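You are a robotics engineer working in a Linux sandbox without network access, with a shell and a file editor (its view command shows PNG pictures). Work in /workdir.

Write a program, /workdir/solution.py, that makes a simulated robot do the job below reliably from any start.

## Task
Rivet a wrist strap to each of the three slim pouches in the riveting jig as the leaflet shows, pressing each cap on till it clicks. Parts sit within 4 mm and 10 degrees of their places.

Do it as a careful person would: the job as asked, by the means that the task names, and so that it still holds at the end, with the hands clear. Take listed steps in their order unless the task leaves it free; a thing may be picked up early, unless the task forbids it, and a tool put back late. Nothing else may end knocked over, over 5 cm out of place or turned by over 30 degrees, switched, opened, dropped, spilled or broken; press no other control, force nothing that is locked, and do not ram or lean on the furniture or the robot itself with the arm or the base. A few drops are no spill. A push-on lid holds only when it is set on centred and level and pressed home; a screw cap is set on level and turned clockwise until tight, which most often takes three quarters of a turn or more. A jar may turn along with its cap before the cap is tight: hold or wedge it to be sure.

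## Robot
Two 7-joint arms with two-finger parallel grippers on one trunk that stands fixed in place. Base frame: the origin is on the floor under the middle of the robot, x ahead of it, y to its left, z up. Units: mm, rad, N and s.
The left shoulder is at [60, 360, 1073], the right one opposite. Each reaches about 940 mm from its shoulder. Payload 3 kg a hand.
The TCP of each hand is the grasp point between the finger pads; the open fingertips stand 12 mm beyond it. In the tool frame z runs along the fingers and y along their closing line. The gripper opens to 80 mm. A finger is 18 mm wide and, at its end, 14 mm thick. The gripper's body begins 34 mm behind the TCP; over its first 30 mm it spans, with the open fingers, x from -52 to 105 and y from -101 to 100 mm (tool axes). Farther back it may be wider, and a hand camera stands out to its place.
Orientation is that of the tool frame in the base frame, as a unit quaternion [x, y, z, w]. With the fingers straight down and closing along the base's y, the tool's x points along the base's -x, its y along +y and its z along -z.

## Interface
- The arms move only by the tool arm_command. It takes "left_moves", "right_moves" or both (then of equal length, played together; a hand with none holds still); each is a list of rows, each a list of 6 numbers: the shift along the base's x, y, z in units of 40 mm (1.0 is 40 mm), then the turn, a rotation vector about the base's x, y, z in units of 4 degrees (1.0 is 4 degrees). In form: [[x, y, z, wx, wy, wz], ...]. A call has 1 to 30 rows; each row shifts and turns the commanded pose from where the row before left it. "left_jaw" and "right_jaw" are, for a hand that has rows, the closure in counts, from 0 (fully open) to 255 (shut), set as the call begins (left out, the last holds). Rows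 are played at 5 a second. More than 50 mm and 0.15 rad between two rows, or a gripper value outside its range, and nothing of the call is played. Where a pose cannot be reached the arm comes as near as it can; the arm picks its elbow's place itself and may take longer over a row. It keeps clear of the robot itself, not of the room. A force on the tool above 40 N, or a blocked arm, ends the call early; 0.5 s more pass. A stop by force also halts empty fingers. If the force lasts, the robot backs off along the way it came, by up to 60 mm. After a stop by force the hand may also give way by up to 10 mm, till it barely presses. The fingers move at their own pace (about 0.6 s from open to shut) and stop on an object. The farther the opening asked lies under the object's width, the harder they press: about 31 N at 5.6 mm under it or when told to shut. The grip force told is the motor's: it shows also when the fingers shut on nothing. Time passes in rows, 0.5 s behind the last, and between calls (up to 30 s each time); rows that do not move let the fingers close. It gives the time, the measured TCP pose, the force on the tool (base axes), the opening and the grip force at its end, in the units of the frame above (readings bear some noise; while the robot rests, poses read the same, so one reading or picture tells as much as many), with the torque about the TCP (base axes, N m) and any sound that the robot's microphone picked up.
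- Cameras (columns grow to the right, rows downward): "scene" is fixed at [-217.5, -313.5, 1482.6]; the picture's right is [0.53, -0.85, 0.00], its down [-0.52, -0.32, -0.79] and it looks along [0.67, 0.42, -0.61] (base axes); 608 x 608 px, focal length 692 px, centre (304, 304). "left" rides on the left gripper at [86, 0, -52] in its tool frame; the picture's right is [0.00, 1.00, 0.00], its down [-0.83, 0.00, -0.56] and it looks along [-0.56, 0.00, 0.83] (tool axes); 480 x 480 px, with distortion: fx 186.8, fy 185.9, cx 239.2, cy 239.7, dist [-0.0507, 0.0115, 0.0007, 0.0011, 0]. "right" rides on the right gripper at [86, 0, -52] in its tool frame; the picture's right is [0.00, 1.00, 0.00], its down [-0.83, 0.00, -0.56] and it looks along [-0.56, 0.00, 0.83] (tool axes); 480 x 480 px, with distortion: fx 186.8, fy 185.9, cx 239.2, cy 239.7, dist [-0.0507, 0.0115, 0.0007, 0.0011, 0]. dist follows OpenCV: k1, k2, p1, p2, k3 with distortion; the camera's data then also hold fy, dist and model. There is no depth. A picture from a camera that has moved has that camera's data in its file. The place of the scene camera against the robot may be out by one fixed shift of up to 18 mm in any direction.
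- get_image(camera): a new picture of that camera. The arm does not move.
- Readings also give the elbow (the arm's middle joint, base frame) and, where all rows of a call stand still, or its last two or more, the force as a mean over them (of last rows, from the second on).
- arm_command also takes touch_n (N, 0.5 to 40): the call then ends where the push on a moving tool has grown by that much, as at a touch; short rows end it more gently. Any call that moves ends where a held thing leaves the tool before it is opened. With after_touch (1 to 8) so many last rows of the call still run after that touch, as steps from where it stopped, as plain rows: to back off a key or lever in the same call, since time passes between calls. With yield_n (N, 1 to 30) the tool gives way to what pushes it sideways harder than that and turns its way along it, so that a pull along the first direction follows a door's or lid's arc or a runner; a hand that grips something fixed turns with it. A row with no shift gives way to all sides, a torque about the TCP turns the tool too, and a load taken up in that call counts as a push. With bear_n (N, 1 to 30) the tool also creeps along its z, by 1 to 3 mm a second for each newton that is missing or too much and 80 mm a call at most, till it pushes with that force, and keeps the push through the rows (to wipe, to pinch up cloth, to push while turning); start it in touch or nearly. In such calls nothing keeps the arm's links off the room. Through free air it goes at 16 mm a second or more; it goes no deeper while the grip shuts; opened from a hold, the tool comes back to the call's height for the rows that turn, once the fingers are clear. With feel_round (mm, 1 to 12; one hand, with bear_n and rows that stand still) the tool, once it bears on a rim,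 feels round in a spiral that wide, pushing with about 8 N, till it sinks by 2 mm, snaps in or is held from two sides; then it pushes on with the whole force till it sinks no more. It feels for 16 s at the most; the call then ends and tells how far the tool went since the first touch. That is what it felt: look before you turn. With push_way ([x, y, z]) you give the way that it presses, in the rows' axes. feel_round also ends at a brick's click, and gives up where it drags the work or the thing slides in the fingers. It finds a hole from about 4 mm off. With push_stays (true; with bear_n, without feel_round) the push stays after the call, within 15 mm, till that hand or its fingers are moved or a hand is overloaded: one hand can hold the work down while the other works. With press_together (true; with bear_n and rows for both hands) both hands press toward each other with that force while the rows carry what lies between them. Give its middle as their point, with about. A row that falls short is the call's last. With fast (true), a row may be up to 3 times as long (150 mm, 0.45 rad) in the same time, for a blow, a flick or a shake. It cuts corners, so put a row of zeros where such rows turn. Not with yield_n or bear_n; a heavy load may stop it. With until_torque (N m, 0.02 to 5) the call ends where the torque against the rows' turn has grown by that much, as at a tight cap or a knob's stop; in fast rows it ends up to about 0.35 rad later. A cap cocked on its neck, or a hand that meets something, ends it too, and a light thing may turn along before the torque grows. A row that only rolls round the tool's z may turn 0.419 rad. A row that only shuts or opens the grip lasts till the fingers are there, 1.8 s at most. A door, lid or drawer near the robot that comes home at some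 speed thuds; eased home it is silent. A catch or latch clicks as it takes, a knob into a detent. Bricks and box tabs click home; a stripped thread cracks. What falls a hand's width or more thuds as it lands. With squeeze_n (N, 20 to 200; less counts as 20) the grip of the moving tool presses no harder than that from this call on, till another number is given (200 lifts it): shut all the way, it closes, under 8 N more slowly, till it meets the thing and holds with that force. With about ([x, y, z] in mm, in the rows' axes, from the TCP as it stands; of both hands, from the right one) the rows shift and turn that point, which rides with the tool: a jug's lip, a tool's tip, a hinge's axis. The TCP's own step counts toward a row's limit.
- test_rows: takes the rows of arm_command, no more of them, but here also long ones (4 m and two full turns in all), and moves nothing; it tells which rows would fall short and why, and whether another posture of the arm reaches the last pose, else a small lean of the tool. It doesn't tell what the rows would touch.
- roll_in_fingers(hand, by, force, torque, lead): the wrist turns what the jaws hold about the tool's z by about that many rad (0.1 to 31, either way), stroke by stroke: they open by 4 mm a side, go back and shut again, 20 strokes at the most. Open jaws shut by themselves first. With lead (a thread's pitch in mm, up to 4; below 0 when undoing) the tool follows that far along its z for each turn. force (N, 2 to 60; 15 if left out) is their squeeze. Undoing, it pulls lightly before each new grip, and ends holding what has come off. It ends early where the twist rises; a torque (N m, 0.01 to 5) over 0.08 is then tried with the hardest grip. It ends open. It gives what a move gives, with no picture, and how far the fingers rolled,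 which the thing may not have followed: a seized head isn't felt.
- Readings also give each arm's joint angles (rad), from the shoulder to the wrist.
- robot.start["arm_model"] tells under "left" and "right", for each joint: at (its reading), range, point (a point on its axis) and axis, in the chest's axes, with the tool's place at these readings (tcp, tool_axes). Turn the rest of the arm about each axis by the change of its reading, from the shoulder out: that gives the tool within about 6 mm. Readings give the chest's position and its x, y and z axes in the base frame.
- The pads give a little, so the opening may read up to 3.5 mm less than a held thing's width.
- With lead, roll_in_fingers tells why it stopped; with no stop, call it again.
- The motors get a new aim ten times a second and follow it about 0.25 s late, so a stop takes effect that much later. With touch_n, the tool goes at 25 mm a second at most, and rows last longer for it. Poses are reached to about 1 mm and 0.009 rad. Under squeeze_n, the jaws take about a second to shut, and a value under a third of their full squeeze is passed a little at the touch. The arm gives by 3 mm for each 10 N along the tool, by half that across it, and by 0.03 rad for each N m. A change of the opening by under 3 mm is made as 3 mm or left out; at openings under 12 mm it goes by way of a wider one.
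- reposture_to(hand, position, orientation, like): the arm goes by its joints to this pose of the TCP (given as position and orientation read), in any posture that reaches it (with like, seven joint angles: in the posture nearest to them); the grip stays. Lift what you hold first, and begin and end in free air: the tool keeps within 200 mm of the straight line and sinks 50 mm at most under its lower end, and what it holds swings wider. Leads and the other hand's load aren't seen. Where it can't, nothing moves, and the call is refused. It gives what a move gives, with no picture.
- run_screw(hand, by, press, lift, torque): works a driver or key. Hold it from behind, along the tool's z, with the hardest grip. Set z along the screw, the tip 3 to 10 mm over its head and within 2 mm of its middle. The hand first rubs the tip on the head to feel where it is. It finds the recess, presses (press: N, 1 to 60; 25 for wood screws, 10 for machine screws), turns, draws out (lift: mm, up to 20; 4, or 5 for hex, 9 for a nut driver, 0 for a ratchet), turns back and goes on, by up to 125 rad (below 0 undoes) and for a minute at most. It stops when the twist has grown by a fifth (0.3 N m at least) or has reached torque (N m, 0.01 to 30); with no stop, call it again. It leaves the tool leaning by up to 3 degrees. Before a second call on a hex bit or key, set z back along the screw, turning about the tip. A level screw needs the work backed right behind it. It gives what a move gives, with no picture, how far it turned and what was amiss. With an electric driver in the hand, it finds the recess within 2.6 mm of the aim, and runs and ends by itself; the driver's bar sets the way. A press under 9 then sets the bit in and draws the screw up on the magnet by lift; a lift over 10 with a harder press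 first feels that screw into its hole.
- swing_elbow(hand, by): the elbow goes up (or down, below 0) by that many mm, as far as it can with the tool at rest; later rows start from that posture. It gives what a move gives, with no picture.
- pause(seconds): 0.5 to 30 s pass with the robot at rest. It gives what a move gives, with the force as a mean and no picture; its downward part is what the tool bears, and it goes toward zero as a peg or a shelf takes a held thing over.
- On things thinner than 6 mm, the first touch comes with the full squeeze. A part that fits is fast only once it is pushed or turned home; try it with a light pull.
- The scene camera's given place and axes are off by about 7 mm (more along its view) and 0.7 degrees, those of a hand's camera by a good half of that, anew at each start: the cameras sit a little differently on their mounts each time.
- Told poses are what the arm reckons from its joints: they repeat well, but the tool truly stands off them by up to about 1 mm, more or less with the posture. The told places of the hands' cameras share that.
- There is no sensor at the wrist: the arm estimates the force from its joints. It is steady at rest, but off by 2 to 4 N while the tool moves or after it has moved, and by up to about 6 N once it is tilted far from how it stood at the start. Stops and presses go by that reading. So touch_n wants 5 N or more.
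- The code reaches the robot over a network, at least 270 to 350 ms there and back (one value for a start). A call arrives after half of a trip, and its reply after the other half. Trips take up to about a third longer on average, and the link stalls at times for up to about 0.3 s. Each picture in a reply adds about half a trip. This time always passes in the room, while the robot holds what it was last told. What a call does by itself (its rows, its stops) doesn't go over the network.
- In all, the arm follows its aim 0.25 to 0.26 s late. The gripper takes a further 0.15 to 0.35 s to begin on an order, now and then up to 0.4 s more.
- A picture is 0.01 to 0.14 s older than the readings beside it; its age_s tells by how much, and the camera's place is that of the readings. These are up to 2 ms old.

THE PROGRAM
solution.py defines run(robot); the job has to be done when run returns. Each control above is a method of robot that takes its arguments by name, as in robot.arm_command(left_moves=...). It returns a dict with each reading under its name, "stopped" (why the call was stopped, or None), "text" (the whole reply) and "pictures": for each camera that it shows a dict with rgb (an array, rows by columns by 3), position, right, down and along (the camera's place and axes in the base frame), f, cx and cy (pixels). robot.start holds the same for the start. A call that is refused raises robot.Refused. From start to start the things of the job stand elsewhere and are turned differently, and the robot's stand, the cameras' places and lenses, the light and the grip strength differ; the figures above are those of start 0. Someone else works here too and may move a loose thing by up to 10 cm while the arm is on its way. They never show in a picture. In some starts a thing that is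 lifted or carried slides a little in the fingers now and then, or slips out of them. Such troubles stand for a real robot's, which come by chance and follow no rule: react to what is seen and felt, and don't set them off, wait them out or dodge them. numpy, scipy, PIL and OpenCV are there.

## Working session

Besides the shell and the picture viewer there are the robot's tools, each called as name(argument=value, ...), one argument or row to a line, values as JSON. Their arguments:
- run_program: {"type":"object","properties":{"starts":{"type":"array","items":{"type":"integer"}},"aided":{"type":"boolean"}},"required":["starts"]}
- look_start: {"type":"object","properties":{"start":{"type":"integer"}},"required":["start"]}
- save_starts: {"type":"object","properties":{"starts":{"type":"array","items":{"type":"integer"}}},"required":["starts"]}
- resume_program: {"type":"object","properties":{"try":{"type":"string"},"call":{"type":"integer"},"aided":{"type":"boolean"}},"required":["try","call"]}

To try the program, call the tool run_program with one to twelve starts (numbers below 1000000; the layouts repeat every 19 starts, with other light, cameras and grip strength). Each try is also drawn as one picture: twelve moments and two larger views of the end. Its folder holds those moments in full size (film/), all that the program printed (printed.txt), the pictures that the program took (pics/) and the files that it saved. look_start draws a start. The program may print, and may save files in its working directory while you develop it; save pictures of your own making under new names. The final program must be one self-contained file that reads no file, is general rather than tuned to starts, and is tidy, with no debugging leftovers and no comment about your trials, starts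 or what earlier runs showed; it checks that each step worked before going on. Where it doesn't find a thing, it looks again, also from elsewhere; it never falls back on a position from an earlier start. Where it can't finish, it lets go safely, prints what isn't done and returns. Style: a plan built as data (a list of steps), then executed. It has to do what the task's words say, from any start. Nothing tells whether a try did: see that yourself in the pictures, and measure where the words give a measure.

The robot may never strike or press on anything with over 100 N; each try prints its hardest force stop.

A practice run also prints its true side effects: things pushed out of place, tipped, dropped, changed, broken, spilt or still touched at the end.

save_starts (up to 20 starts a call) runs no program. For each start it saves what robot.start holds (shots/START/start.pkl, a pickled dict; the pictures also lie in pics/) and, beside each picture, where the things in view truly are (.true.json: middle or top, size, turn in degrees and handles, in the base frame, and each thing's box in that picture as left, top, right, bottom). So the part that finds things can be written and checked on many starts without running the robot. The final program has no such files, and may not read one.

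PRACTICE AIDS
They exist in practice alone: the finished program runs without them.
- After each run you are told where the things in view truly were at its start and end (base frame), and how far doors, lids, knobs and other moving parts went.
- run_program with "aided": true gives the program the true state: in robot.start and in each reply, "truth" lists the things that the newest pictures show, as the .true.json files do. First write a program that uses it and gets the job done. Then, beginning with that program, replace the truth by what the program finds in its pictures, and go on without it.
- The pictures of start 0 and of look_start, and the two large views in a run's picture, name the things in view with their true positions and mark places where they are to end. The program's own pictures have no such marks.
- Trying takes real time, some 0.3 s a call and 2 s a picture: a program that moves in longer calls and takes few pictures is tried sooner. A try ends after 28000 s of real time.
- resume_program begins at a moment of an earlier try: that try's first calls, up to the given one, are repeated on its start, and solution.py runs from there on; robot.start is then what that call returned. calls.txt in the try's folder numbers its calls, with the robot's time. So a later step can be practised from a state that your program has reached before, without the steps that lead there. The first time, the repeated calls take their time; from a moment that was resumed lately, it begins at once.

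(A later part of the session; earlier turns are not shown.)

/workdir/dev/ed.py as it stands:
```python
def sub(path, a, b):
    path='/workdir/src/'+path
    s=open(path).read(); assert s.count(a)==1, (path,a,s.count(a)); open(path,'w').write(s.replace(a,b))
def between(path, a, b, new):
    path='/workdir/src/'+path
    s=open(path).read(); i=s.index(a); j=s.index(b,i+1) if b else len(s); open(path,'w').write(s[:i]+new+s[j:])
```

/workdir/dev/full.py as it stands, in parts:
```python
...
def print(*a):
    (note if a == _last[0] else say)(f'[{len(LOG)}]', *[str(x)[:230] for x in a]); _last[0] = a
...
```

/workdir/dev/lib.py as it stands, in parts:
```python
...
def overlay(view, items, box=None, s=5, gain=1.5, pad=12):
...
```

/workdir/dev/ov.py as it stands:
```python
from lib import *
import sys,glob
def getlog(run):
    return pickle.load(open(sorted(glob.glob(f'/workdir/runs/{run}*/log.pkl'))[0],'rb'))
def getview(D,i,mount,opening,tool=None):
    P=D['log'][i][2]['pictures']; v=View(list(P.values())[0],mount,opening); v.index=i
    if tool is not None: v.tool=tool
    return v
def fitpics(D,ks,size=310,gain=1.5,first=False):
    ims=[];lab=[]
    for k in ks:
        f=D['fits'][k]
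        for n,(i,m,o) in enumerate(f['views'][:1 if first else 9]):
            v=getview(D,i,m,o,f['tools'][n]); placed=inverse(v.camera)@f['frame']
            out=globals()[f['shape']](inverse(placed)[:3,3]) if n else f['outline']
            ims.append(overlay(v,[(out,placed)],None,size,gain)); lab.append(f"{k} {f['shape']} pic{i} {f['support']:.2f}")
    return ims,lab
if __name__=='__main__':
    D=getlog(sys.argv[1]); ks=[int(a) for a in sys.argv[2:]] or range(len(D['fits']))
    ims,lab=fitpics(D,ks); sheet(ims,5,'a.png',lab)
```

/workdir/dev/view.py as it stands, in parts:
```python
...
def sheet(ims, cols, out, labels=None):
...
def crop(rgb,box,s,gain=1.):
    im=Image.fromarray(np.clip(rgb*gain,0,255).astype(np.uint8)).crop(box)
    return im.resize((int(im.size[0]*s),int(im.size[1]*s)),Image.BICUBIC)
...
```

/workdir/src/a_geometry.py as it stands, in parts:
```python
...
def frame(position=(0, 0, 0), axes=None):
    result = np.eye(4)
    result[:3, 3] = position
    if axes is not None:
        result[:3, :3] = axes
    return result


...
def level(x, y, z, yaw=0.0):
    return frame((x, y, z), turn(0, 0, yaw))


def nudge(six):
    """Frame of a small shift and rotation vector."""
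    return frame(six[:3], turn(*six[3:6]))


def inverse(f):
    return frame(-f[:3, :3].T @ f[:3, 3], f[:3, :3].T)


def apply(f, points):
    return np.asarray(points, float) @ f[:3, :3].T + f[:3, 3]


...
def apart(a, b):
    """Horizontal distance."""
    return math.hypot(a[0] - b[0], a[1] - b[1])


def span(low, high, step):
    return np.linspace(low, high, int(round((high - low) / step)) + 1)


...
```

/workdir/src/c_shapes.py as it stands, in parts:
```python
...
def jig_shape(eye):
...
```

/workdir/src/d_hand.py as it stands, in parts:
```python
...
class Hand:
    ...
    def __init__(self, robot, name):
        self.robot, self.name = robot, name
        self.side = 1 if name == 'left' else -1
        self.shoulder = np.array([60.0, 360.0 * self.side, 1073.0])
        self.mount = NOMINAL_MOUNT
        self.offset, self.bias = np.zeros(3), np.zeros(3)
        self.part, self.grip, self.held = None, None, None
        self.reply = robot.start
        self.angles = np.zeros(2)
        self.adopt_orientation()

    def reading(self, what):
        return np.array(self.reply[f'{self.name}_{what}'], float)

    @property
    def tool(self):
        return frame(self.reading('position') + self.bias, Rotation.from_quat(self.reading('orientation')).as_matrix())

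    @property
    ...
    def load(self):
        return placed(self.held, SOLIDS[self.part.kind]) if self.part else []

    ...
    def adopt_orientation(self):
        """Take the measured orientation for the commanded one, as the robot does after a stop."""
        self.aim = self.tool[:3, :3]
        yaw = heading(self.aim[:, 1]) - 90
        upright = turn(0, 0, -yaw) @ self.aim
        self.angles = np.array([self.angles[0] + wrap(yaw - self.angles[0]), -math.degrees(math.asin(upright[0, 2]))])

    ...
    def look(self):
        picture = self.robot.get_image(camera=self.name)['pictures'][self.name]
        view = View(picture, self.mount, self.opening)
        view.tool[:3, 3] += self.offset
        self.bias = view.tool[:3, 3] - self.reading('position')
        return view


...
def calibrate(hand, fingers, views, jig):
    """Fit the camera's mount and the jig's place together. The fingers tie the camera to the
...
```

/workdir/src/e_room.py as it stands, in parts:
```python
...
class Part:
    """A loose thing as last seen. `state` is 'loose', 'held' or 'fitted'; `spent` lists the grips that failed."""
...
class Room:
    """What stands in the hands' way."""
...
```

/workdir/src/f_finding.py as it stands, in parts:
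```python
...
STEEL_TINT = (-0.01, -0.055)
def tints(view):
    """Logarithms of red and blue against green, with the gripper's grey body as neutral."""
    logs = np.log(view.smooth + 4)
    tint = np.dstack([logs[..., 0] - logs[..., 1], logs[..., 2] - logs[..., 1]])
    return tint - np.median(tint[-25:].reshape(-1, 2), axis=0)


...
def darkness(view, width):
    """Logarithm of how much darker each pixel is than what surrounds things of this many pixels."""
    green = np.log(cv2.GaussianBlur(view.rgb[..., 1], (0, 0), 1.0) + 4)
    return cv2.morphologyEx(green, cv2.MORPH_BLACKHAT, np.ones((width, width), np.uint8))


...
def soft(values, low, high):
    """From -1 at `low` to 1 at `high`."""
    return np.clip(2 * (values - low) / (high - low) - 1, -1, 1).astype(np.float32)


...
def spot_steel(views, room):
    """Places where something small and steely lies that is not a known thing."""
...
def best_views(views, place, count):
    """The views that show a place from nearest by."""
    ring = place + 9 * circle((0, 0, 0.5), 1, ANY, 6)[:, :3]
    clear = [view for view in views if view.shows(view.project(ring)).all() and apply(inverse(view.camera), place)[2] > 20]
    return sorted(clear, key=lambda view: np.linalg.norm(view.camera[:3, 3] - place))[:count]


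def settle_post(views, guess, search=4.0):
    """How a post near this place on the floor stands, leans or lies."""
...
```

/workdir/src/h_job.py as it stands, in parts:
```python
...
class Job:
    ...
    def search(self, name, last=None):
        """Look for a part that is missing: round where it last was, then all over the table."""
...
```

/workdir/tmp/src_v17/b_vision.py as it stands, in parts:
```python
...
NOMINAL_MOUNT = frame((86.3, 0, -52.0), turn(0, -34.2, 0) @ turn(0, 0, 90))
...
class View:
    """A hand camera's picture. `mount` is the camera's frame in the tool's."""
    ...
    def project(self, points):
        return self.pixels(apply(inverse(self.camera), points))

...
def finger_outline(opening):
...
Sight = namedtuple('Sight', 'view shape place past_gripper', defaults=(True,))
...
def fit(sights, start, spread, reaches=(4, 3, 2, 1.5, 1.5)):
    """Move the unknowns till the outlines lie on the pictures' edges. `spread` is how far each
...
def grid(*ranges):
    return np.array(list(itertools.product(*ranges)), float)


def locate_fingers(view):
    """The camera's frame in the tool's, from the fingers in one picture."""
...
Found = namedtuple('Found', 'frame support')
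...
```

```bash
cd /workdir/dev && cat > t30.py <<'E'
from ov import *
import sys
D=getlog('023_start63')
idx=[i for i,e in enumerate(D['log']) if e[0]=='get_image' and 22<=i<29]
print(idx)
class H: pass
h=H(); views=[getview(D,i,NOMINAL_MOUNT,80.0) for i in idx]
jig=D['rooms'][3]['jig']
f=calibrate(h,views,views,jig); print(f.frame[:3,3],f.support); d=inverse(NOMINAL_MOUNT)@h.mount; print(d[:3,3],Rotation.from_matrix(d[:3,:3]).as_rotvec(degrees=True)); print(locate_fingers(views[0]).x,locate_fingers(views[0]).support)
ims=[]
for v in views:
    v.mount=h.mount; placed_=inverse(v.camera)@f.frame
    ims.append(overlay(v,[(jig_shape(inverse(placed_)[:3,3]),placed_),(finger_outline(80),inverse(h.mount))],(0,0,480,480),1.0,1.2))
sheet(ims,3,'a.png',['']*3)
E
python t30.py; sed -n 1,200p ../src/b_vision.py | sed -n 60,260p
```

```text
[24, 26, 28]
[516.04 164.73 735.88] 0.5529872930840977
[ -0.96   0.   -10.46] [ 0.73  0.48 -0.24]
[ 0.44 -1.3  -9.84  0.03 -0.07  0.04] [0.7874831583669273]

    def without(self, solid):
        """The same view with the boxes of a solid left out of it."""
        view = copy.copy(self)
        view.hidden = self.hidden | self.cover(apply(middle, corners(-half, half)) for middle, half in solid)
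        return view

    def shows(self, uv, past_gripper=True):
        rows, columns = self.hidden.shape
        inside = (uv[..., 0] > 3) & (uv[..., 0] < columns - 4) & (uv[..., 1] > 3) & (uv[..., 1] < rows - 4)
        if not past_gripper:
            return inside
        u = np.clip(np.round(uv[..., 0]), 0, columns - 1).astype(int)
        v = np.clip(np.round(uv[..., 1]), 0, rows - 1).astype(int)
        return inside & (self.hidden[v, u] == 0)


def sample(image, uv, method=cv2.INTER_LINEAR):
    uv = uv.astype(np.float32)
    return cv2.remap(image, uv[..., 0], uv[..., 1], method, borderMode=cv2.BORDER_REPLICATE)


# ---------------------------------------------------------------- outlines
# An outline is an array with a row for each point on a thing's edges: the
# point, the edge's direction and the kind of step in colour. Seen from the
# camera, the thing lies to the left of the direction.

DARKER, ANY, BRIGHTER = -1, 0, 1


def line(a, b, kind, step=1.5):
    a, b = np.array(a, float), np.array(b, float)
    count = max(1, int(round(np.linalg.norm(b - a) / step)))
    points = a + (np.arange(count)[:, None] + 0.5) / count * (b - a)
    return np.c_[points, np.tile(unit(b - a), (count, 1)), np.full(count, kind)]


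def polyline(points, z, kind, step=1.5):
    return np.vstack([line((*a, z), (*b, z), kind, step) for a, b in zip(points, points[1:])])


def circle(centre, radius, kind, count=32):
    angle = (np.arange(count) + 0.5) * 2 * np.pi / count
    out = np.c_[np.cos(angle), np.sin(angle), np.zeros(count)]
    return np.c_[np.array(centre) + radius * out, -out[:, 1], out[:, 0], out[:, 2], np.full(count, kind)]


def facing(outline, eye):
    """For level edges: the cosine between the way out of the thing and the way to the eye."""
    out = np.c_[outline[:, 4], -outline[:, 3], np.zeros(len(outline))]
    return (out * unit(eye - outline[:, :3])).sum(1)


def mirrored(outline):
    return np.vstack([outline, outline * (1, -1, 1, -1, 1, -1, 1)])


def finger_outline(opening):
    one = np.vstack([
        line((9, 9.45, -4.5), (9, 9.45, 7.5), DARKER, 0.8),
        line((9, 14.3, -4.5), (9, 14.3, 7.0), BRIGHTER, 1.2),
        line((9, 8.0, 9.7), (9, 2.0, 9.7), DARKER, 0.6),
        line((-7, 8.0, -6.05), (7, 8.0, -6.05), DARKER, 1.2),
        line((-9, 1.2, -5.5), (-9, 7.0, -5.5), DARKER, 0.6),
    ])
    one[:, 1] += opening / 2
    return mirrored(one)


# ---------------------------------------------------------------- fitting

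Sight = namedtuple('Sight', 'view shape place past_gripper', defaults=(True,))
Sight.__doc__ = """One thing in one picture. place(x) gives the thing's frame in the camera's
for the unknowns x; shape(eye) gives its outline as seen from a point in its own frame."""
Fit = namedtuple('Fit', 'x support')


def trace(view, outline, placed):
    """Pixels of the outline and their outward normals, for one frame or a stack of frames."""
    axes = np.swapaxes(placed[..., :3, :3], -1, -2)
    points = outline[:, :3] @ axes + placed[..., None, :3, 3]
    uv = view.pixels(points)
    along = unit(view.pixels(points + 0.2 * outline[:, 3:6] @ axes) - uv)
    return uv, np.stack([-along[..., 1], along[..., 0]], -1)


def contrast(inside, outside, kind):
    """Strength of the step between two colours, against their brightness."""
    step = inside - outside
    light = step.mean(-1)
    tint = np.linalg.norm(step - light[..., None], axis=-1)
    return np.where(kind == ANY, np.hypot(light, 1.5 * tint), light * kind)


def find_edges(view, uv, normals, kind, reach):
    """For each point the offset along its normal to the best edge, and the edge's strength."""
    offsets = span(-reach - 0.75, reach + 0.75, 0.25)
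    profile = sample(view.smooth, uv[:, None] + offsets[:, None] * normals[:, None], cv2.INTER_CUBIC)
    steps = contrast(profile[:, :-4], profile[:, 4:], kind[:, None])
    offsets = offsets[2:-2]
    middle = steps[:, 1:-1]
    peaks = np.where((middle >= steps[:, :-2]) & (middle >= steps[:, 2:]), middle, 0)
    best = (peaks * np.exp(-0.7 * (offsets[1:-1] / reach) ** 2)).argmax(1)
    rows = np.arange(len(uv))
    a, b, c = (steps[rows, best + k] for k in range(3))
    fine = np.clip(0.5 * (a - c) / np.minimum(a - 2 * b + c, -1e-6), -1, 1)
    strength = np.maximum(peaks[rows, best], 0) / (profile.mean((1, 2)) + 20)
    return offsets[best + 1] + 0.25 * fine, strength


def fit(sights, start, spread, reaches=(4, 3, 2, 1.5, 1.5)):
    """Move the unknowns till the outlines lie on the pictures' edges. `spread` is how far each
    may be off its start. Also gives for each sight the share of its outline that met an edge."""
    start, spread = np.array(start, float), np.array(spread, float)
    x = start.copy()
    support = []
    for reach in reaches:
        found = []
        for sight in sights:
            placed = sight.place(x)
            outline = sight.shape(inverse(placed)[:3, 3])
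            uv, normals = trace(sight.view, outline, placed)
            keep = sight.view.shows(uv, sight.past_gripper)
            if keep.sum() < 6:
                found.append(None)
                continue
            outline, uv, normals = outline[keep], uv[keep], normals[keep]
            offset, strength = find_edges(sight.view, uv, normals, outline[:, 6], reach)
            found.append((outline[:, :3], uv + offset[:, None] * normals, normals, np.clip(strength / 0.05, 0, 1) ** 2))
        live = [(sight, f) for sight, f in zip(sights, found) if f]
        if not live:
            return Fit(x, [0.0] * len(sights))

        def misses(values):
            return [((s.view.pixels(apply(s.place(values), f[0])) - f[1]) * f[2]).sum(1) for s, f in live]

        miss = np.concatenate(misses(x))
        slope = np.stack([np.concatenate(misses(x + 0.02 * e)) - miss for e in np.eye(len(x))], 1) / 0.02
        trust = np.concatenate([f[3] for _, f in live])
        change = np.zeros(len(x))
        for scale in (reach / 2, reach / 3, reach / 4, reach / 4):
```

View /workdir/tmp/a.png

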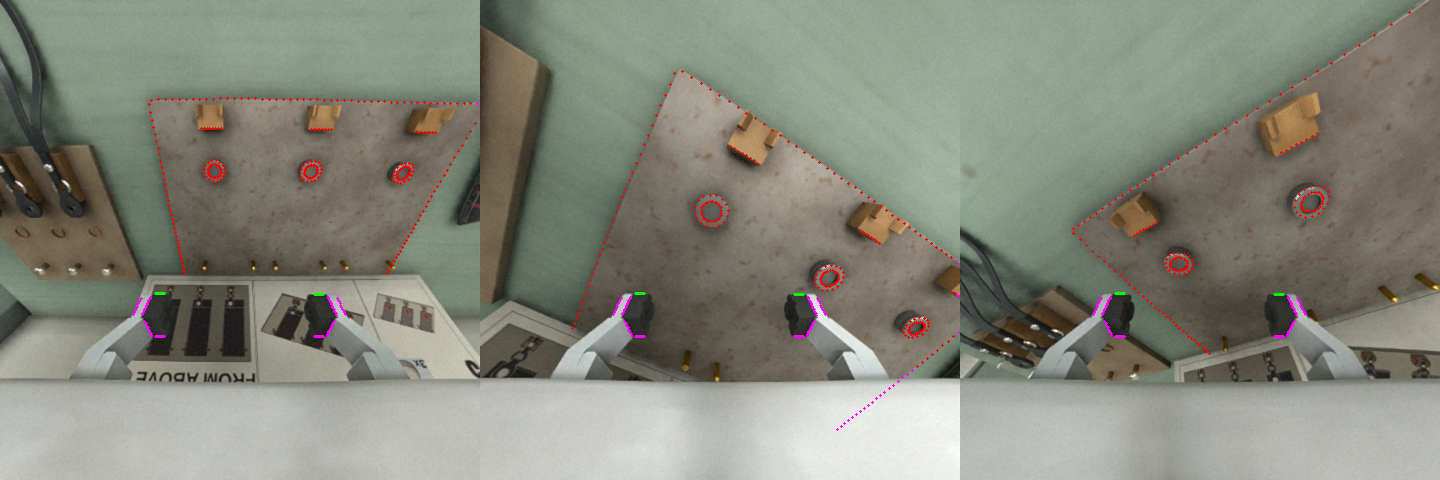

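```bash
cd /workdir/dev && sed -n 1,59p ../src/b_vision.py; sed -n 200,260p ../src/b_vision.py; cat > t31.py <<'E'
from ov import *
import sys
D=getlog('023_start63')
class H: pass
h=H(); views=[getview(D,i,NOMINAL_MOUNT,80.0) for i in (24,26,28)]
jig=D['rooms'][3]['jig']
f=calibrate(h,views,views,jig)
ims=[]
for v in views[1:2]:
    v.mount=h.mount
    for box in ((120,275,200,355),(285,275,365,355)): ims.append(overlay(v,[(finger_outline(80),inverse(h.mount))],box,6,1.2))
sheet(ims,3,'a.png',['']*3)
E
python t31.py
```

```text
# ---------------------------------------------------------------- pictures

NOMINAL_MOUNT = frame((86.3, 0, -52.0), turn(0, -34.2, 0) @ turn(0, 0, 90))
FINGERTIP = 12.0
FINGER_HULLS = (
    [(x, y, z) for y in (-0.3, 14.6) for x, z in ((9.3, 9.9), (4, 12.3), (-6, 12.3), (-9.3, 8), (-9.3, -6), (9.3, -6))],
    [(x, y, z) for x in (-10.5, 10.5) for y, z in ((7.5, -5), (17, -5), (14, -40), (34, -28))],
)
HAND_BODY = (11.0, 0.0, -34.0)
BLUR = 1.1


class View:
    """A hand camera's picture. `mount` is the camera's frame in the tool's."""

    def __init__(self, picture, mount, opening):
        u, _, vt = np.linalg.svd(np.stack([picture['right'], picture['down'], picture['along']], 1))
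        self.tool = frame(picture['position'], u @ vt) @ inverse(NOMINAL_MOUNT)
        self.mount = mount
        self.opening = opening
        self.focal = np.array([picture['f'], picture.get('fy', picture['f'])], float)
        self.centre = np.array([picture['cx'], picture['cy']], float)
        self.dist = [float(d) for d in picture.get('dist', np.zeros(5))]
        self.rgb = np.asarray(picture['rgb'], np.float32)
        self.smooth, self.blurred = (cv2.GaussianBlur(self.rgb, (0, 0), blur) for blur in (0.7, BLUR))
        self.hidden = self.gripper_mask()

    @property
    def camera(self):
        return self.tool @ self.mount

    def pixels(self, points):
        """Where points in the camera's frame show."""
        depth = np.maximum(points[..., 2], 1.0)
        x, y = np.clip(points[..., 0] / depth, -3, 3), np.clip(points[..., 1] / depth, -3, 3)
        k1, k2, p1, p2, k3 = self.dist
        r = x * x + y * y
        gain = 1 + r * (k1 + r * (k2 + r * k3))
        bent = np.stack([x * gain + 2 * p1 * x * y + p2 * (r + 2 * x * x),
                         y * gain + 2 * p2 * x * y + p1 * (r + 2 * y * y)], -1)
        return bent * self.focal + self.centre

    def project(self, points):
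        return self.pixels(apply(inverse(self.camera), points))

    def cover(self, hulls):
        """Mask of the pixels that these convex things take up."""
        mask = np.zeros(self.rgb.shape[:2], np.uint8)
        for hull in hulls:
            seen = apply(inverse(self.camera), hull)
            if (np.hypot(seen[:, 0], seen[:, 1]) < 2.5 * seen[:, 2]).all():
                cv2.fillConvexPoly(mask, cv2.convexHull(np.round(self.pixels(seen) * 8).astype(np.int32)), 1, shift=3)
        return cv2.dilate(mask, np.ones((3, 3), np.uint8))

    def gripper_mask(self):
        mask = self.cover(apply(self.tool, (np.array(hull) + (0, self.opening / 2, 0)) * (1, side, 1))
                          for hull in FINGER_HULLS for side in (1, -1))
        mask[int(self.project(apply(self.tool, HAND_BODY))[1]) - 7:] = 1
        return mask
        for scale in (reach / 2, reach / 3, reach / 4, reach / 4):
            weight = trust / (1 + ((miss + slope @ change) / scale) ** 2) / 0.5 ** 2
            change = -np.linalg.solve(slope.T @ (weight[:, None] * slope) + np.diag(spread ** -2),
                                      slope.T @ (weight * miss) + (x - start) / spread ** 2)
        x = x + change
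        shares = iter(float(np.mean(f[3] * (np.abs(m) < 0.7))) for m, (_, f) in zip(misses(x), live))
        support = [next(shares) if f else 0.0 for f in found]
    return Fit(x, support)


def scores(view, outline, placed, past_gripper=True):
    """How well the outline lies on edges, from 0 to 1, for each of a stack of frames."""
    result = []
    for first in range(0, len(placed), 2000):
        uv, normals = trace(view, outline, placed[first:first + 2000])
        inside, outside = sample(view.blurred, uv - BLUR * normals), sample(view.blurred, uv + BLUR * normals)
        step = contrast(inside, outside, outline[:, 6]) / ((inside + outside).mean(-1) / 2 + 20)
        seen = view.shows(uv, past_gripper)
        result.append((np.tanh(step / 0.12) * seen).sum(1) / np.maximum(seen.sum(1), 0.5 * len(outline)))
    return np.concatenate(result)


def shifted(base, shifts):
    """A stack of frames: `base` moved by each shift along the outer axes."""
    stack = np.tile(base, (len(shifts), 1, 1))
    stack[:, :3, 3] += shifts
    return stack


def grid(*ranges):
    return np.array(list(itertools.product(*ranges)), float)


def locate_fingers(view):
    """The camera's frame in the tool's, from the fingers in one picture."""
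    outline = finger_outline(view.opening)
    shifts = grid(span(-7, 7, 0.7), span(-7, 7, 0.7), span(-12, 12, 1.0))
    placed = shifted(inverse(NOMINAL_MOUNT), -shifts)
    shift = shifts[scores(view, outline, placed, past_gripper=False).argmax()]
    sight = Sight(view, lambda eye: outline, lambda x: inverse(NOMINAL_MOUNT @ nudge(x)), False)
    return fit([sight], (*shift, 0, 0, 0), (3, 3, 3, 0.3, 0.3, 0.3), (2.5, 2, 1.5, 1.5))


Found = namedtuple('Found', 'frame support')
FIXED = 1e-3
FLAT = (1.5, 1.5, FIXED, FIXED, FIXED, FIXED)
FLAT_TURNING = (1.5, 1.5, FIXED, FIXED, FIXED, 3)


def locate(views, shape, guess, spread, search=0.0, reaches=(3, 2, 1.5, 1.5)):
    """A thing's frame from its outline, starting at a guess that may be `search` off sideways.
    `spread` says how freely it shifts along and turns about its own axes."""
    if search:
        steps = span(-search, search, max(0.75, search / 10))
        stack = shifted(guess, grid(steps, steps, [0]))
        total = sum(scores(view, shape(apply(inverse(guess), view.camera[:3, 3])), inverse(view.camera) @ stack)
                    for view in views)
        guess = stack[total.argmax()]
    sights = [Sight(view, shape, lambda x, seen=inverse(view.camera) @ guess: seen @ nudge(x)) for view in views]
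    result = fit(sights, np.zeros(6), spread, reaches)
    return Found(guess @ nudge(result.x), float(np.mean(result.support)))
```

View /workdir/tmp/a.png

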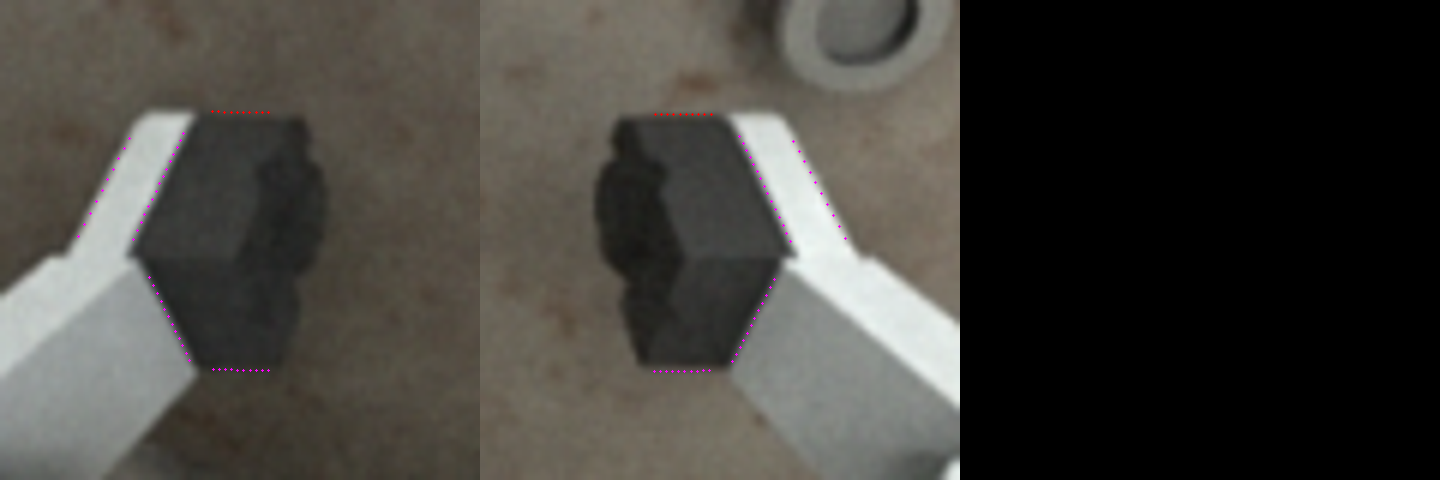

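```bash
cd /workdir/dev && cat > t32.py <<'E'
from ov import *
import sys,re
from multiprocessing import Pool
def cal(views,jig,free,reaches,spr=3):
    first=locate_fingers(views[0]).x
    base=[v.focal.copy() for v in views]
    def S(x): return np.diag([1+x[10]/100,1+x[10]/100,1,1])
    sights=[Sight(v,jig_shape,lambda x,v=v:S(x)@inverse(v.tool@NOMINAL_MOUNT@nudge(x))@jig@level(*x[6:10])) for v in views]
    sights+=[Sight(v,lambda e,v=v:finger_outline(v.opening),lambda x:S(x)@inverse(NOMINAL_MOUNT@nudge(x)),False) for v in views]
    return fit(sights,(*first,0,0,0,0,0),(spr,spr,spr,1,1,1,8,8,4,3,free),reaches)
def one(d):
    D=pickle.load(open(d+'/log.pkl','rb')); txt=open(d+'/notes.txt').read(); out=[]
    jig=[r for r in D['rooms']][2]['jig']
    for name in ('left','right'):
        c=int(re.search(f'calibrate the {name} camera \\(call (\\d+)',txt).group(1))
        idx=[i for i,e in enumerate(D['log']) if e[0]=='get_image' and i>=c][:3]
        views=[getview(D,i,NOMINAL_MOUNT,D['log'][i-1][2][name+'_gripper_width']) for i in idx]
        a=cal(views,jig,1e-3,(6,4,3,2,1.5,1.5)); b=cal(views,jig,3,(6,4,3,2,1.5,1.5,1.5,1.5))
        out.append(f"{d[-7:]} {name[0]} f{views[0].focal[0]:.0f} {a.x[:3].round(1)} z{jig[2,3]+a.x[8]:.1f} {np.mean(a.support[:3]):.2f} {np.mean(a.support[3:]):.2f} | {b.x[:3].round(1)} z{jig[2,3]+b.x[8]:.1f} f{b.x[10]:+.1f} {np.mean(b.support[:3]):.2f} {np.mean(b.support[3:]):.2f}")
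    return out
if __name__=='__main__':
  with Pool(4) as p:
    for o in p.map(one,sorted(glob.glob('/workdir/runs/023_*'))): print('\n'.join(o))
E
nproc; python t32.py
```

```text
2
start58 l f187 [-1.   0.  -4.8] z740.4 0.85 0.95 | [-1.1  0.  -4.4] z740.4 f-0.4 0.86 0.96
start58 r f187 [-4.3  2.5 -0.8] z739.4 0.87 0.96 | [-4.2  2.4 -0.6] z739.4 f-0.2 0.88 0.96
start62 l f187 [-1.3  0.8 -6.9] z740.1 0.73 0.86 | [-1.3  0.8 -6.8] z740.2 f-0.2 0.74 0.86
start62 r f187 [ 1.7  1.4 -2.2] z739.2 0.83 0.94 | [ 1.8  1.4 -2. ] z739.2 f-0.2 0.83 0.94
start63 l f187 [-0.8 -0.4  1.3] z739.9 0.79 0.97 | [-0.8 -0.4  1.3] z739.9 f+0.0 0.80 0.97
start63 r f187 [ -1.    0.1 -10.4] z735.8 0.69 0.87 | [-0.9 -0.2 -9.1] z736.4 f-1.2 0.73 0.82
start66 l f187 [-0.4 -4.5  5. ] z740.1 0.83 0.95 | [-0.4 -4.5  5.1] z740.2 f-0.1 0.82 0.95
start66 r f187 [-0.1  0.9  4.3] z739.4 0.83 0.92 | [0.1 0.8 4.9] z739.6 f-0.7 0.84 0.93
start67 l f187 [ 0.7 -1.  -4.4] z740.1 0.86 0.98 | [ 0.7 -1.  -4.2] z740.2 f-0.2 0.86 0.98
start67 r f187 [-4.8 -1.8 -8.9] z739.3 0.81 0.90 | [-4.6 -1.9 -8.3] z739.5 f-0.6 0.83 0.90
start68 l f187 [-4.3 -2.6  6.1] z740.9 0.81 0.99 | [-4.4 -2.6  6.4] z741.0 f-0.4 0.81 0.99
start68 r f187 [-1.8  1.6 -3.4] z739.5 0.79 0.92 | [-1.6  1.5 -2.6] z739.7 f-0.7 0.80 0.91
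start70 l f187 [ 0.5  4.6 -1.5] z740.3 0.80 0.95 | [ 0.4  4.6 -0.9] z740.5 f-0.6 0.80 0.95
start70 r f187 [-0.1 -2.   5.9] z739.2 0.83 0.95 | [ 0.1 -2.   6.5] z739.3 f-0.6 0.87 0.95
start71 l f187 [ 1.8  2.5 -0.6] z740.6 0.81 0.94 | [ 1.7  2.5 -0.2] z740.7 f-0.4 0.81 0.94
start71 r f187 [3.2 1.  1.4] z739.3 0.80 0.94 | [3.3 0.8 2.1] z739.5 f-0.7 0.84 0.95
start72 l f187 [0.  1.  8.7] z740.1 0.82 0.95 | [0.1 1.  9. ] z740.2 f-0.3 0.82 0.95
start72 r f187 [  2.4  -4.6 -10. ] z738.3 0.88 0.93 | [ 2.6 -4.7 -9.4] z738.5 f-0.5 0.88 0.93
start73 l f187 [  3.2   5.  -10.2] z739.0 0.77 0.83 | [ 3.2  4.9 -9.5] z739.2 f-0.7 0.79 0.84
start73 r f187 [  0.7  -3.7 -10.4] z737.4 0.81 0.91 | [ 1.  -4.  -9.3] z737.7 f-1.0 0.83 0.91
start74 l f187 [-0.8  2.1 -0.2] z739.9 0.83 0.96 | [-0.8  2.1  0.1] z740.0 f-0.3 0.82 0.97
start74 r f187 [ 1.2 -3.3  3.8] z738.8 0.87 0.95 | [ 1.3 -3.3  4.2] z738.9 f-0.4 0.87 0.95
start75 l f187 [-5.4 -1.5  0.7] z740.4 0.78 0.96 | [-5.3 -1.5  0.9] z740.5 f-0.2 0.78 0.96
start75 r f187 [ 2.8 -0.7  6.6] z739.9 0.72 0.84 | [ 2.9 -0.7  7.1] z740.0 f-0.6 0.75 0.83
```

```bash
cd /workdir/dev && cat > t33.py <<'E'
from ov import *
for s in (63,72,73,67,58):
    D=getlog(f'023_start{s}')
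    for name in ('left','right'):
        out=[]
        for i,e in enumerate(D['log']):
            if e[0]=='get_image' and name in e[2]['pictures']:
                p=e[2]['pictures'][name]; r=e[2] if name+'_position' in e[2] else D['log'][i-1][2]
                T=frame(r[name+'_position'],Rotation.from_quat(r[name+'_orientation']).as_matrix())
                v=View(p,NOMINAL_MOUNT,80); d=inverse(T@NOMINAL_MOUNT)@v.camera
                out.append(np.r_[d[:3,3],Rotation.from_matrix(d[:3,:3]).as_rotvec(degrees=True)])
        print(s,name,np.mean(out,0),np.std(out,0),name+'_position' in e[2])
print(list(D['log'][4][2].keys()) , D['log'][4][0], [k for k in list(D['log'][4][2].get('pictures',{}).values())[0] if k!='rgb'])
E
python t33.py
```

```text
63 left [ 0.11  0.31 -0.09 -0.07 -0.04  0.05] [0.28 0.22 0.24 0.09 0.12 0.09] True
63 right [-0.96 -0.82  5.28 -0.06  0.02  0.05] [0.46 0.59 0.43 0.08 0.11 0.1 ] True
72 left [-0.33  0.22 -0.26 -0.01  0.01  0.04] [0.26 0.28 0.26 0.08 0.09 0.1 ] True
72 right [ 0.36 -1.33  0.23 -0.04  0.02  0.08] [0.37 0.32 0.31 0.09 0.1  0.08] True
73 left [ 0.11 -0.54  1.21 -0.08  0.06 -0.08] [0.29 0.31 0.24 0.1  0.09 0.07] True
73 right [ 0.11  0.44  3.72 -0.09  0.12 -0.05] [0.35 0.33 0.28 0.07 0.11 0.09] True
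67 left [-0.2   0.03 -0.22 -0.05 -0.02 -0.03] [0.24 0.25 0.22 0.07 0.1  0.08] True
67 right [ 0.54 -0.92  0.   -0.03  0.02 -0.03] [0.36 0.32 0.36 0.08 0.09 0.08] True
58 left [ 0.34  0.19 -0.25 -0.11 -0.07  0.05] [0.26 0.34 0.22 0.09 0.11 0.08] True
58 right [-0.85 -0.13  0.59 -0.15 -0.01  0.1 ] [0.25 0.38 0.29 0.1  0.1  0.1 ] True
['stopped', 'text', 'taken', 'truth', 'pictures'] get_image ['position', 'right', 'down', 'along', 'f', 'cx', 'cy', 'fy', 'dist', 'model', 'age_s', 'index']
```

```bash
cd /workdir/dev && cat > t33.py <<'E'
from ov import *
for d in sorted(glob.glob('/workdir/runs/02[23]_*')):
    D=pickle.load(open(d+'/log.pkl','rb')); r=D['log'][0][2]; o=[]
    for name in ('left','right'):
        T=frame(r[name+'_position'],Rotation.from_quat(r[name+'_orientation']).as_matrix())
        v=View(r['pictures'][name],NOMINAL_MOUNT,80); e=inverse(T@NOMINAL_MOUNT)@v.camera
        o+=[e[:3,3]]
    print(d[-7:],*o)
E
python t33.py
```

```text
start40 [ 0.3   0.59 -0.33] [-1.03 -0.81 -0.06]
start42 [ 0.34  0.1  -0.33] [-1.03 -0.7   0.49]
start45 [ 0.37  0.09 -0.66] [-0.7   0.39  1.2 ]
start53 [ 0.2   0.12 -0.53] [0.   0.57 1.11]
start58 [ 0.5   0.14 -0.03] [-0.83  0.02  0.5 ]
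start62 [-0.33  0.42 -0.44] [-0.2  -1.37 -0.12]
start63 [ 0.4   0.1  -0.33] [-0.73 -0.77  5.04]
start66 [ 0.2   0.36 -0.36] [-0.7  -0.89 -0.12]
start67 [-0.3   0.12 -0.53] [ 0.5  -0.72 -0.01]
start68 [-0.1  -0.19 -0.61] [0.3  0.6  0.89]
start70 [-0.1   0.03 -0.22] [-0.4  -1.58 -0.35]
start71 [ 0.17 -0.2  -0.59] [0.97 0.16 0.83]
start72 [-0.6   0.17 -0.25] [ 0.3 -1.4  0.1]
start73 [ 0.3  -0.81  1.02] [0.1  0.3  3.83]
start74 [-0.5  -0.08 -0.42] [ 0.93 -0.49  0.36]
start75 [-0.13 -0.19 -0.61] [0.8  0.31 0.61]
```

```bash
cd /workdir/dev && python - <<'E'
from ed import *
sub('d_hand.py','''        self.adopt_orientation()

    def reading(''','''        self.adopt_orientation()
        self.setback = self.told_setback(robot.start['pictures'][name])

    def told_setback(self, picture):
        """By how much the told camera is off its drawn place along its view, beyond the arm's own error."""
        along = apply(inverse(self.tool @ NOMINAL_MOUNT), picture['position'])[2]
        return along if abs(along) > 1.5 else 0.0

    def reading(''')
sub('d_hand.py',"view.tool[:3, 3] += self.offset\n","view.tool[:3, 3] += self.offset - self.setback * np.array(picture['along'])\n")
sub('b_vision.py',"grid(span(-7, 7, 0.7), span(-7, 7, 0.7), span(-12, 12, 1.0))","grid(span(-9.1, 9.1, 0.7), span(-9.1, 9.1, 0.7), span(-13, 19, 1.0))")
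E
cat > sv.py <<'E'
from ov import *
import re
def survey(d):
    """Room and views of the step that finds the small parts, with the true posts."""
    D=pickle.load(open(d+'/log.pkl','rb')); txt=open(d+'/notes.txt').read()
    c=int(re.search(r'find the posts, tabs and caps \(call (\d+)',txt).group(1))
    R=[r for r in D['rooms'] if r['call']>c][0]
    f=[f for f in D['fits'] if f['shape']=='board_shape'][0]
    V=[getview(D,*v,t) for v,t in zip(f['views'],f['tools'])]
    room=Room(R['jig']); room.board=R['board']
    room.parts=[Part(k,fr) for k,fr,s in R['parts'] if k!='post']
    posts=[]
    for e in D['log'][:V[-1].index+1]:
        for t in e[2].get('truth') or []:
            if 'post' in t['name'] and 'size' in t and all(apart(t['centre'],p['centre'])>3 for p in posts): posts.append(t)
    return D,room,V,posts
RUNS=sorted(glob.glob('/workdir/runs/02[2-9]_*')+glob.glob('/workdir/runs/0[3-9]*'))
E
cat > t34.py <<'E'
from sv import *
for d in RUNS:
    D,room,V,posts=survey(d)
    F=spot_steel(V,room); o=''
    for f in F[:8]:
        t=[p for p in posts if apart(p['centre'],f.frame[:3,3])<8]
        o+=f" {'T%d'%t[0]['tilt'] if t else 'p' if f.frame[2,3]>755 else '-'}:{f.support:.2f}"
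    print(d[-7:],len(posts),o)
E
python t34.py
```

```text
start40 3  T0:0.76 T0:0.71 T109:0.55 -:0.42 -:0.41 -:0.41 -:0.40 -:0.39
start42 3  T0:0.74 T0:0.72 T109:0.53 -:0.47 p:0.46 -:0.46 p:0.44 -:0.44
start45 3  T0:0.84 T0:0.84 T0:0.67 p:0.51 p:0.47 -:0.46 -:0.46 p:0.43
start53 3  T0:0.76 T0:0.75 T40:0.48 -:0.42 -:0.42 p:0.41 -:0.41 -:0.38
start58 3  T0:0.78 T0:0.75 -:0.67 T0:0.66 p:0.59 p:0.59 p:0.57 -:0.55
start62 3  T0:0.81 T0:0.71 T109:0.55 p:0.53 p:0.46 p:0.46 -:0.44 -:0.43
start63 3  T0:0.70 p:0.61 T0:0.60 T0:0.60 p:0.54 p:0.54 -:0.53 p:0.48
start66 3  T0:0.77 T0:0.71 T0:0.63 p:0.58 -:0.50 p:0.50 -:0.48 -:0.47
start67 3  T0:0.85 T0:0.81 p:0.59 -:0.58 -:0.52 T0:0.52 -:0.48 p:0.45
start68 3  p:0.73 T0:0.71 p:0.62 p:0.57 p:0.55 p:0.55 T0:0.54 -:0.53
start70 3  T0:0.86 T0:0.79 T0:0.70 -:0.56 p:0.45 -:0.43 -:0.38 -:0.37
start71 3  T0:0.72 T0:0.67 p:0.63 T0:0.63 -:0.56 p:0.45 -:0.44 -:0.43
start72 3  T0:0.79 T0:0.76 p:0.54 T40:0.46 -:0.46 -:0.42 -:0.42 p:0.40
start73 3  T0:0.82 T0:0.77 T0:0.69 p:0.56 -:0.52 -:0.48 -:0.47 p:0.45
start74 3  T0:0.77 T0:0.77 -:0.55 T109:0.53 -:0.52 p:0.52 -:0.51 -:0.51
start75 3  p:0.63 -:0.57 -:0.50 -:0.46 -:0.43 -:0.42 -:0.42 -:0.41
```

```bash
cd /workdir/dev && cat > t35.py <<'E'
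from sv import *
import sys
ims=[];lab=[]
for s in sys.argv[1:]:
    D,room,V,posts=survey(glob.glob(f'/workdir/runs/{s}')[0])
    C=[(f.frame[:3,3]+(0,0,4),f'{f.support:.2f}') for f in spot_steel(V,room)[:8] if all(apart(p['centre'],f.frame[:3,3])>8 for p in posts)][:5]+[(np.array(p['centre'],float),'T%d'%p['tilt']) for p in posts]
    for c,l in C:
        v=best_views(V,c,1); v=v[0] if v else V[0]; u,w=v.project(c).round().astype(int)
        ims.append(Image.fromarray(np.clip(v.rgb*1.3,0,255).astype(np.uint8)).crop((u-24,w-24,u+24,w+24)).resize((168,168),Image.BICUBIC)); lab.append(f'{l} {(c-room.jig[:3,3]).round().astype(int)}')
sheet(ims,8,'a.png',lab)
E
python t35.py 023_start68 023_start75 023_start58 023_start74
```

```text
(no output)
```

View /workdir/tmp/a.png

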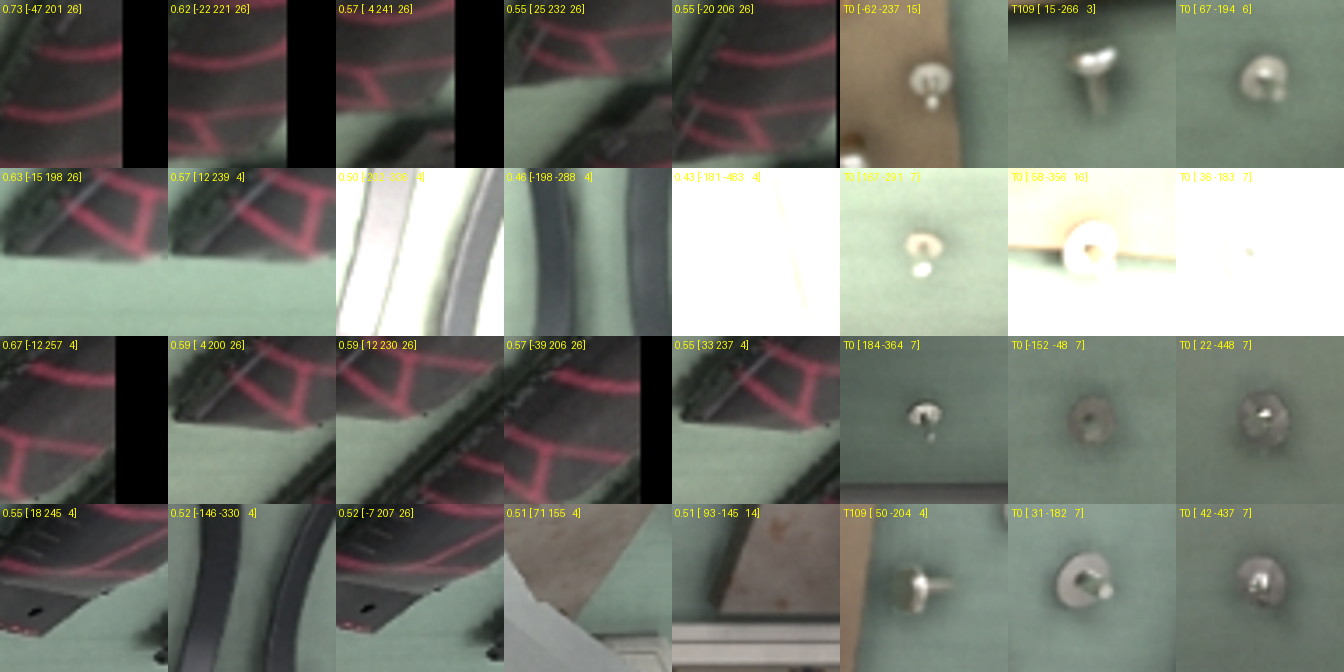

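```bash
cd /workdir/dev && cat > t36.py <<'E'
from sv import *
import time
from multiprocessing import Pool
def shine(view):
    tint=tints(view)
    off=np.linalg.norm(tint - STEEL_TINT, axis=-1)
    green = np.log(view.smooth[..., 1] + 4)
    glint = green - np.log(cv2.medianBlur(view.smooth[..., 1].astype(np.uint8), 21) + 4.0)
    return np.min([np.maximum(soft(off,0.12,0.04), soft(glint, 0.1, 0.4)), soft(darkness(view, 41), 0.75, 0.45),soft(tint[...,0],0.3,0.15)],0)
import lib; lib.shine=shine
def one(d):
    D,room,V,posts=survey(d); t0=time.time()
    F=spot_steel(V,room); o=''
    for f in F[:12]:
        t=[p for p in posts if apart(p['centre'],f.frame[:3,3])<8]
        vs=best_views(V,f.frame[:3,3],3)
        g=settle_post(vs,f.frame) if vs else Found(f.frame,0)
        o+=f" {'T%d'%t[0]['tilt'] if t else 'p' if f.frame[2,3]>755 else '-'}:{100*f.support:.0f}/{100*g.support:.0f}"
    return d[-2:]+o+f' {time.time()-t0:.0f}s'
if __name__=='__main__':
  with Pool(2) as p:
    for o in p.map(one,RUNS): print(o)
E
python t36.py; grep -v '  fit\|^  #\|height\|pouch' ../runs/023_start75/notes.txt | cut -c1-130 | uniq | sed -n 6,30p
```

```text
40 T0:76/68 T0:71/83 T109:55/65 -:42/41 -:41/25 -:41/0 -:40/43 -:39/51 -:39/0 -:38/38 p:38/57 -:38/44 2s
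42 T0:74/83 T0:72/71 T109:53/64 -:47/0 p:46/55 -:46/66 p:44/63 -:44/43 -:43/47 -:42/51 -:41/32 -:40/0 2s
45 T0:84/69 T0:84/78 T0:67/69 p:51/47 p:47/41 -:46/58 -:46/38 p:43/45 -:42/47 -:41/41 -:40/35 -:40/45 2s
53 T0:76/67 T0:75/68 T40:48/74 -:42/46 -:42/19 p:41/0 -:41/43 -:38/43 -:37/0 -:37/32 p:36/0 -:35/38 3s
58 T0:78/87 T0:75/85 -:67/0 T0:66/73 p:59/59 p:59/53 p:58/42 -:55/60 p:52/79 -:48/61 -:47/58 p:44/0 2s
62 T0:81/80 T0:71/75 T109:55/58 p:53/0 p:46/47 p:46/63 -:44/49 -:43/54 p:43/43 -:42/43 p:42/58 -:42/42 2s
63 T0:70/57 p:61/56 T0:60/54 T0:60/78 p:55/0 p:54/0 -:53/0 p:48/43 -:48/0 -:47/50 -:47/47 -:45/45 2s
66 T0:77/88 T0:71/67 T0:63/68 p:59/61 -:51/65 p:50/0 -:48/0 -:47/0 -:42/0 -:41/47 p:40/0 p:39/70 2s
67 T0:85/74 T0:81/88 -:58/0 p:56/56 -:52/43 T0:52/90 -:48/45 p:45/0 -:42/0 -:40/47 p:37/0 -:36/61 2s
68 p:73/0 T0:71/72 p:62/0 p:57/0 p:56/63 p:55/48 T0:54/75 -:53/0 -:52/0 -:47/67 T109:46/69 -:43/0 1s
70 T0:86/62 T0:79/78 T0:70/60 -:56/44 p:45/36 -:43/52 -:38/40 -:37/18 -:35/64 -:34/0 -:34/19 -:34/52 2s
71 T0:72/76 T0:67/78 p:63/0 T0:63/74 -:56/0 p:45/0 -:44/52 -:43/59 p:43/0 -:41/0 -:40/35 -:40/71 2s
72 T0:79/76 T0:76/65 p:54/0 T40:46/70 -:46/0 -:42/47 -:42/0 p:40/61 -:40/27 -:40/42 -:40/24 p:39/0 2s
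73 T0:82/73 T0:77/59 T0:69/65 p:56/60 -:52/0 -:48/67 -:47/44 p:46/0 -:44/36 -:43/42 p:43/61 -:43/0 2s
74 T0:77/77 T0:77/73 -:56/66 T109:53/60 -:52/48 p:52/58 -:51/0 -:51/43 -:50/38 -:45/46 p:44/71 -:44/38 3s
75 p:63/51 -:57/66 -:50/53 -:46/45 -:43/26 -:42/15 -:42/46 -:41/0 -:40/21 T0:39/74 -:38/0 -:36/33 2s
== find the posts, tabs and caps (call 30)
examined post [550.8  463.74 762.42] -> [546.08 466.95 762.42] 0 0 0.2963161845492466
examined post [577.7  504.31 740.42] -> [577.34 505.3  743.39] 160 39 0.4067939457372704
examined post [363.22 -70.76 740.42] -> [365.87 -70.99 740.42] 0 0 0.2549746934436183
examined post [367.6  -22.75 740.42] -> [370.78 -20.65 740.42] 0 0 0.20723208263899107
examined post [ 384.61 -217.7   740.42] -> [ 382.78 -215.09  746.66] 105 109 0.22362549423347766
examined post [ 365.11 -217.75  740.42] -> [ 365.4  -220.27  740.42] 0 0 0.14036812488974554
examined post [464.64 150.01 750.42] -> [465.21 157.4  757.4 ] 60 109 0.31613651624008243
== set a post into the left anvil (call 87)
examined post [363.22 -70.76 740.42] -> [367.   -71.04 740.42] 0 0 0.2982107962591024
examined post [369.1  -22.74 740.42] -> [371.69 -21.06 740.42] 0 0 0.2496076340450715
grip post [600.68  81.64 740.42] left Grip(pose=array([605.68,  81.64, 756.42,  -0.  ,   0.  ]), opening=20, width=3.4, grade=0)
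== set a post into the middle anvil (call 141)
grip post [623.02 -90.79 749.42] left Grip(pose=array([628.02, -90.79, 765.42,   0.  ,   0.  ]), opening=20, width=3.4, grade=0)
== set a post into the right anvil (call 153)
grip post [732.92 -26.16 740.42] right Grip(pose=array([716.83, -19.11, 754.92,  35.  , -20.  ]), opening=50, width=3.4, grade=1)
[166] set a post into the right anvil: the right arm did not arrive (out of reach)
== set a post into the right anvil (call 166)
grip post [621.78  61.2  740.42] left Grip(pose=array([626.78,  61.2 , 756.42,  -0.  ,   0.  ]), opening=20, width=3.4, grade=0)
== lay a strap tab over the left post (call 310)
grip tab [503.1   -6.53 761.42] left Grip(pose=array([502.1 ,  -6.45, 774.02,  -4.74,   0.  ]), opening=32, width=20.8, grade=0)
== lay a strap tab over the middle post (call 324)
grip tab [498.96 -56.36 761.42] left Grip(pose=array([497.96, -56.28, 774.02,  -4.74,   0.  ]), opening=32, width=20.8, grade=0)
== lay a strap tab over the right post (call 338)
grip tab [ 494.83 -106.19  761.42] left Grip(pose=array([ 493.83, -106.11,  774.02,   -4.74,    0.  ]), opening=32, width=20.8, gr
```

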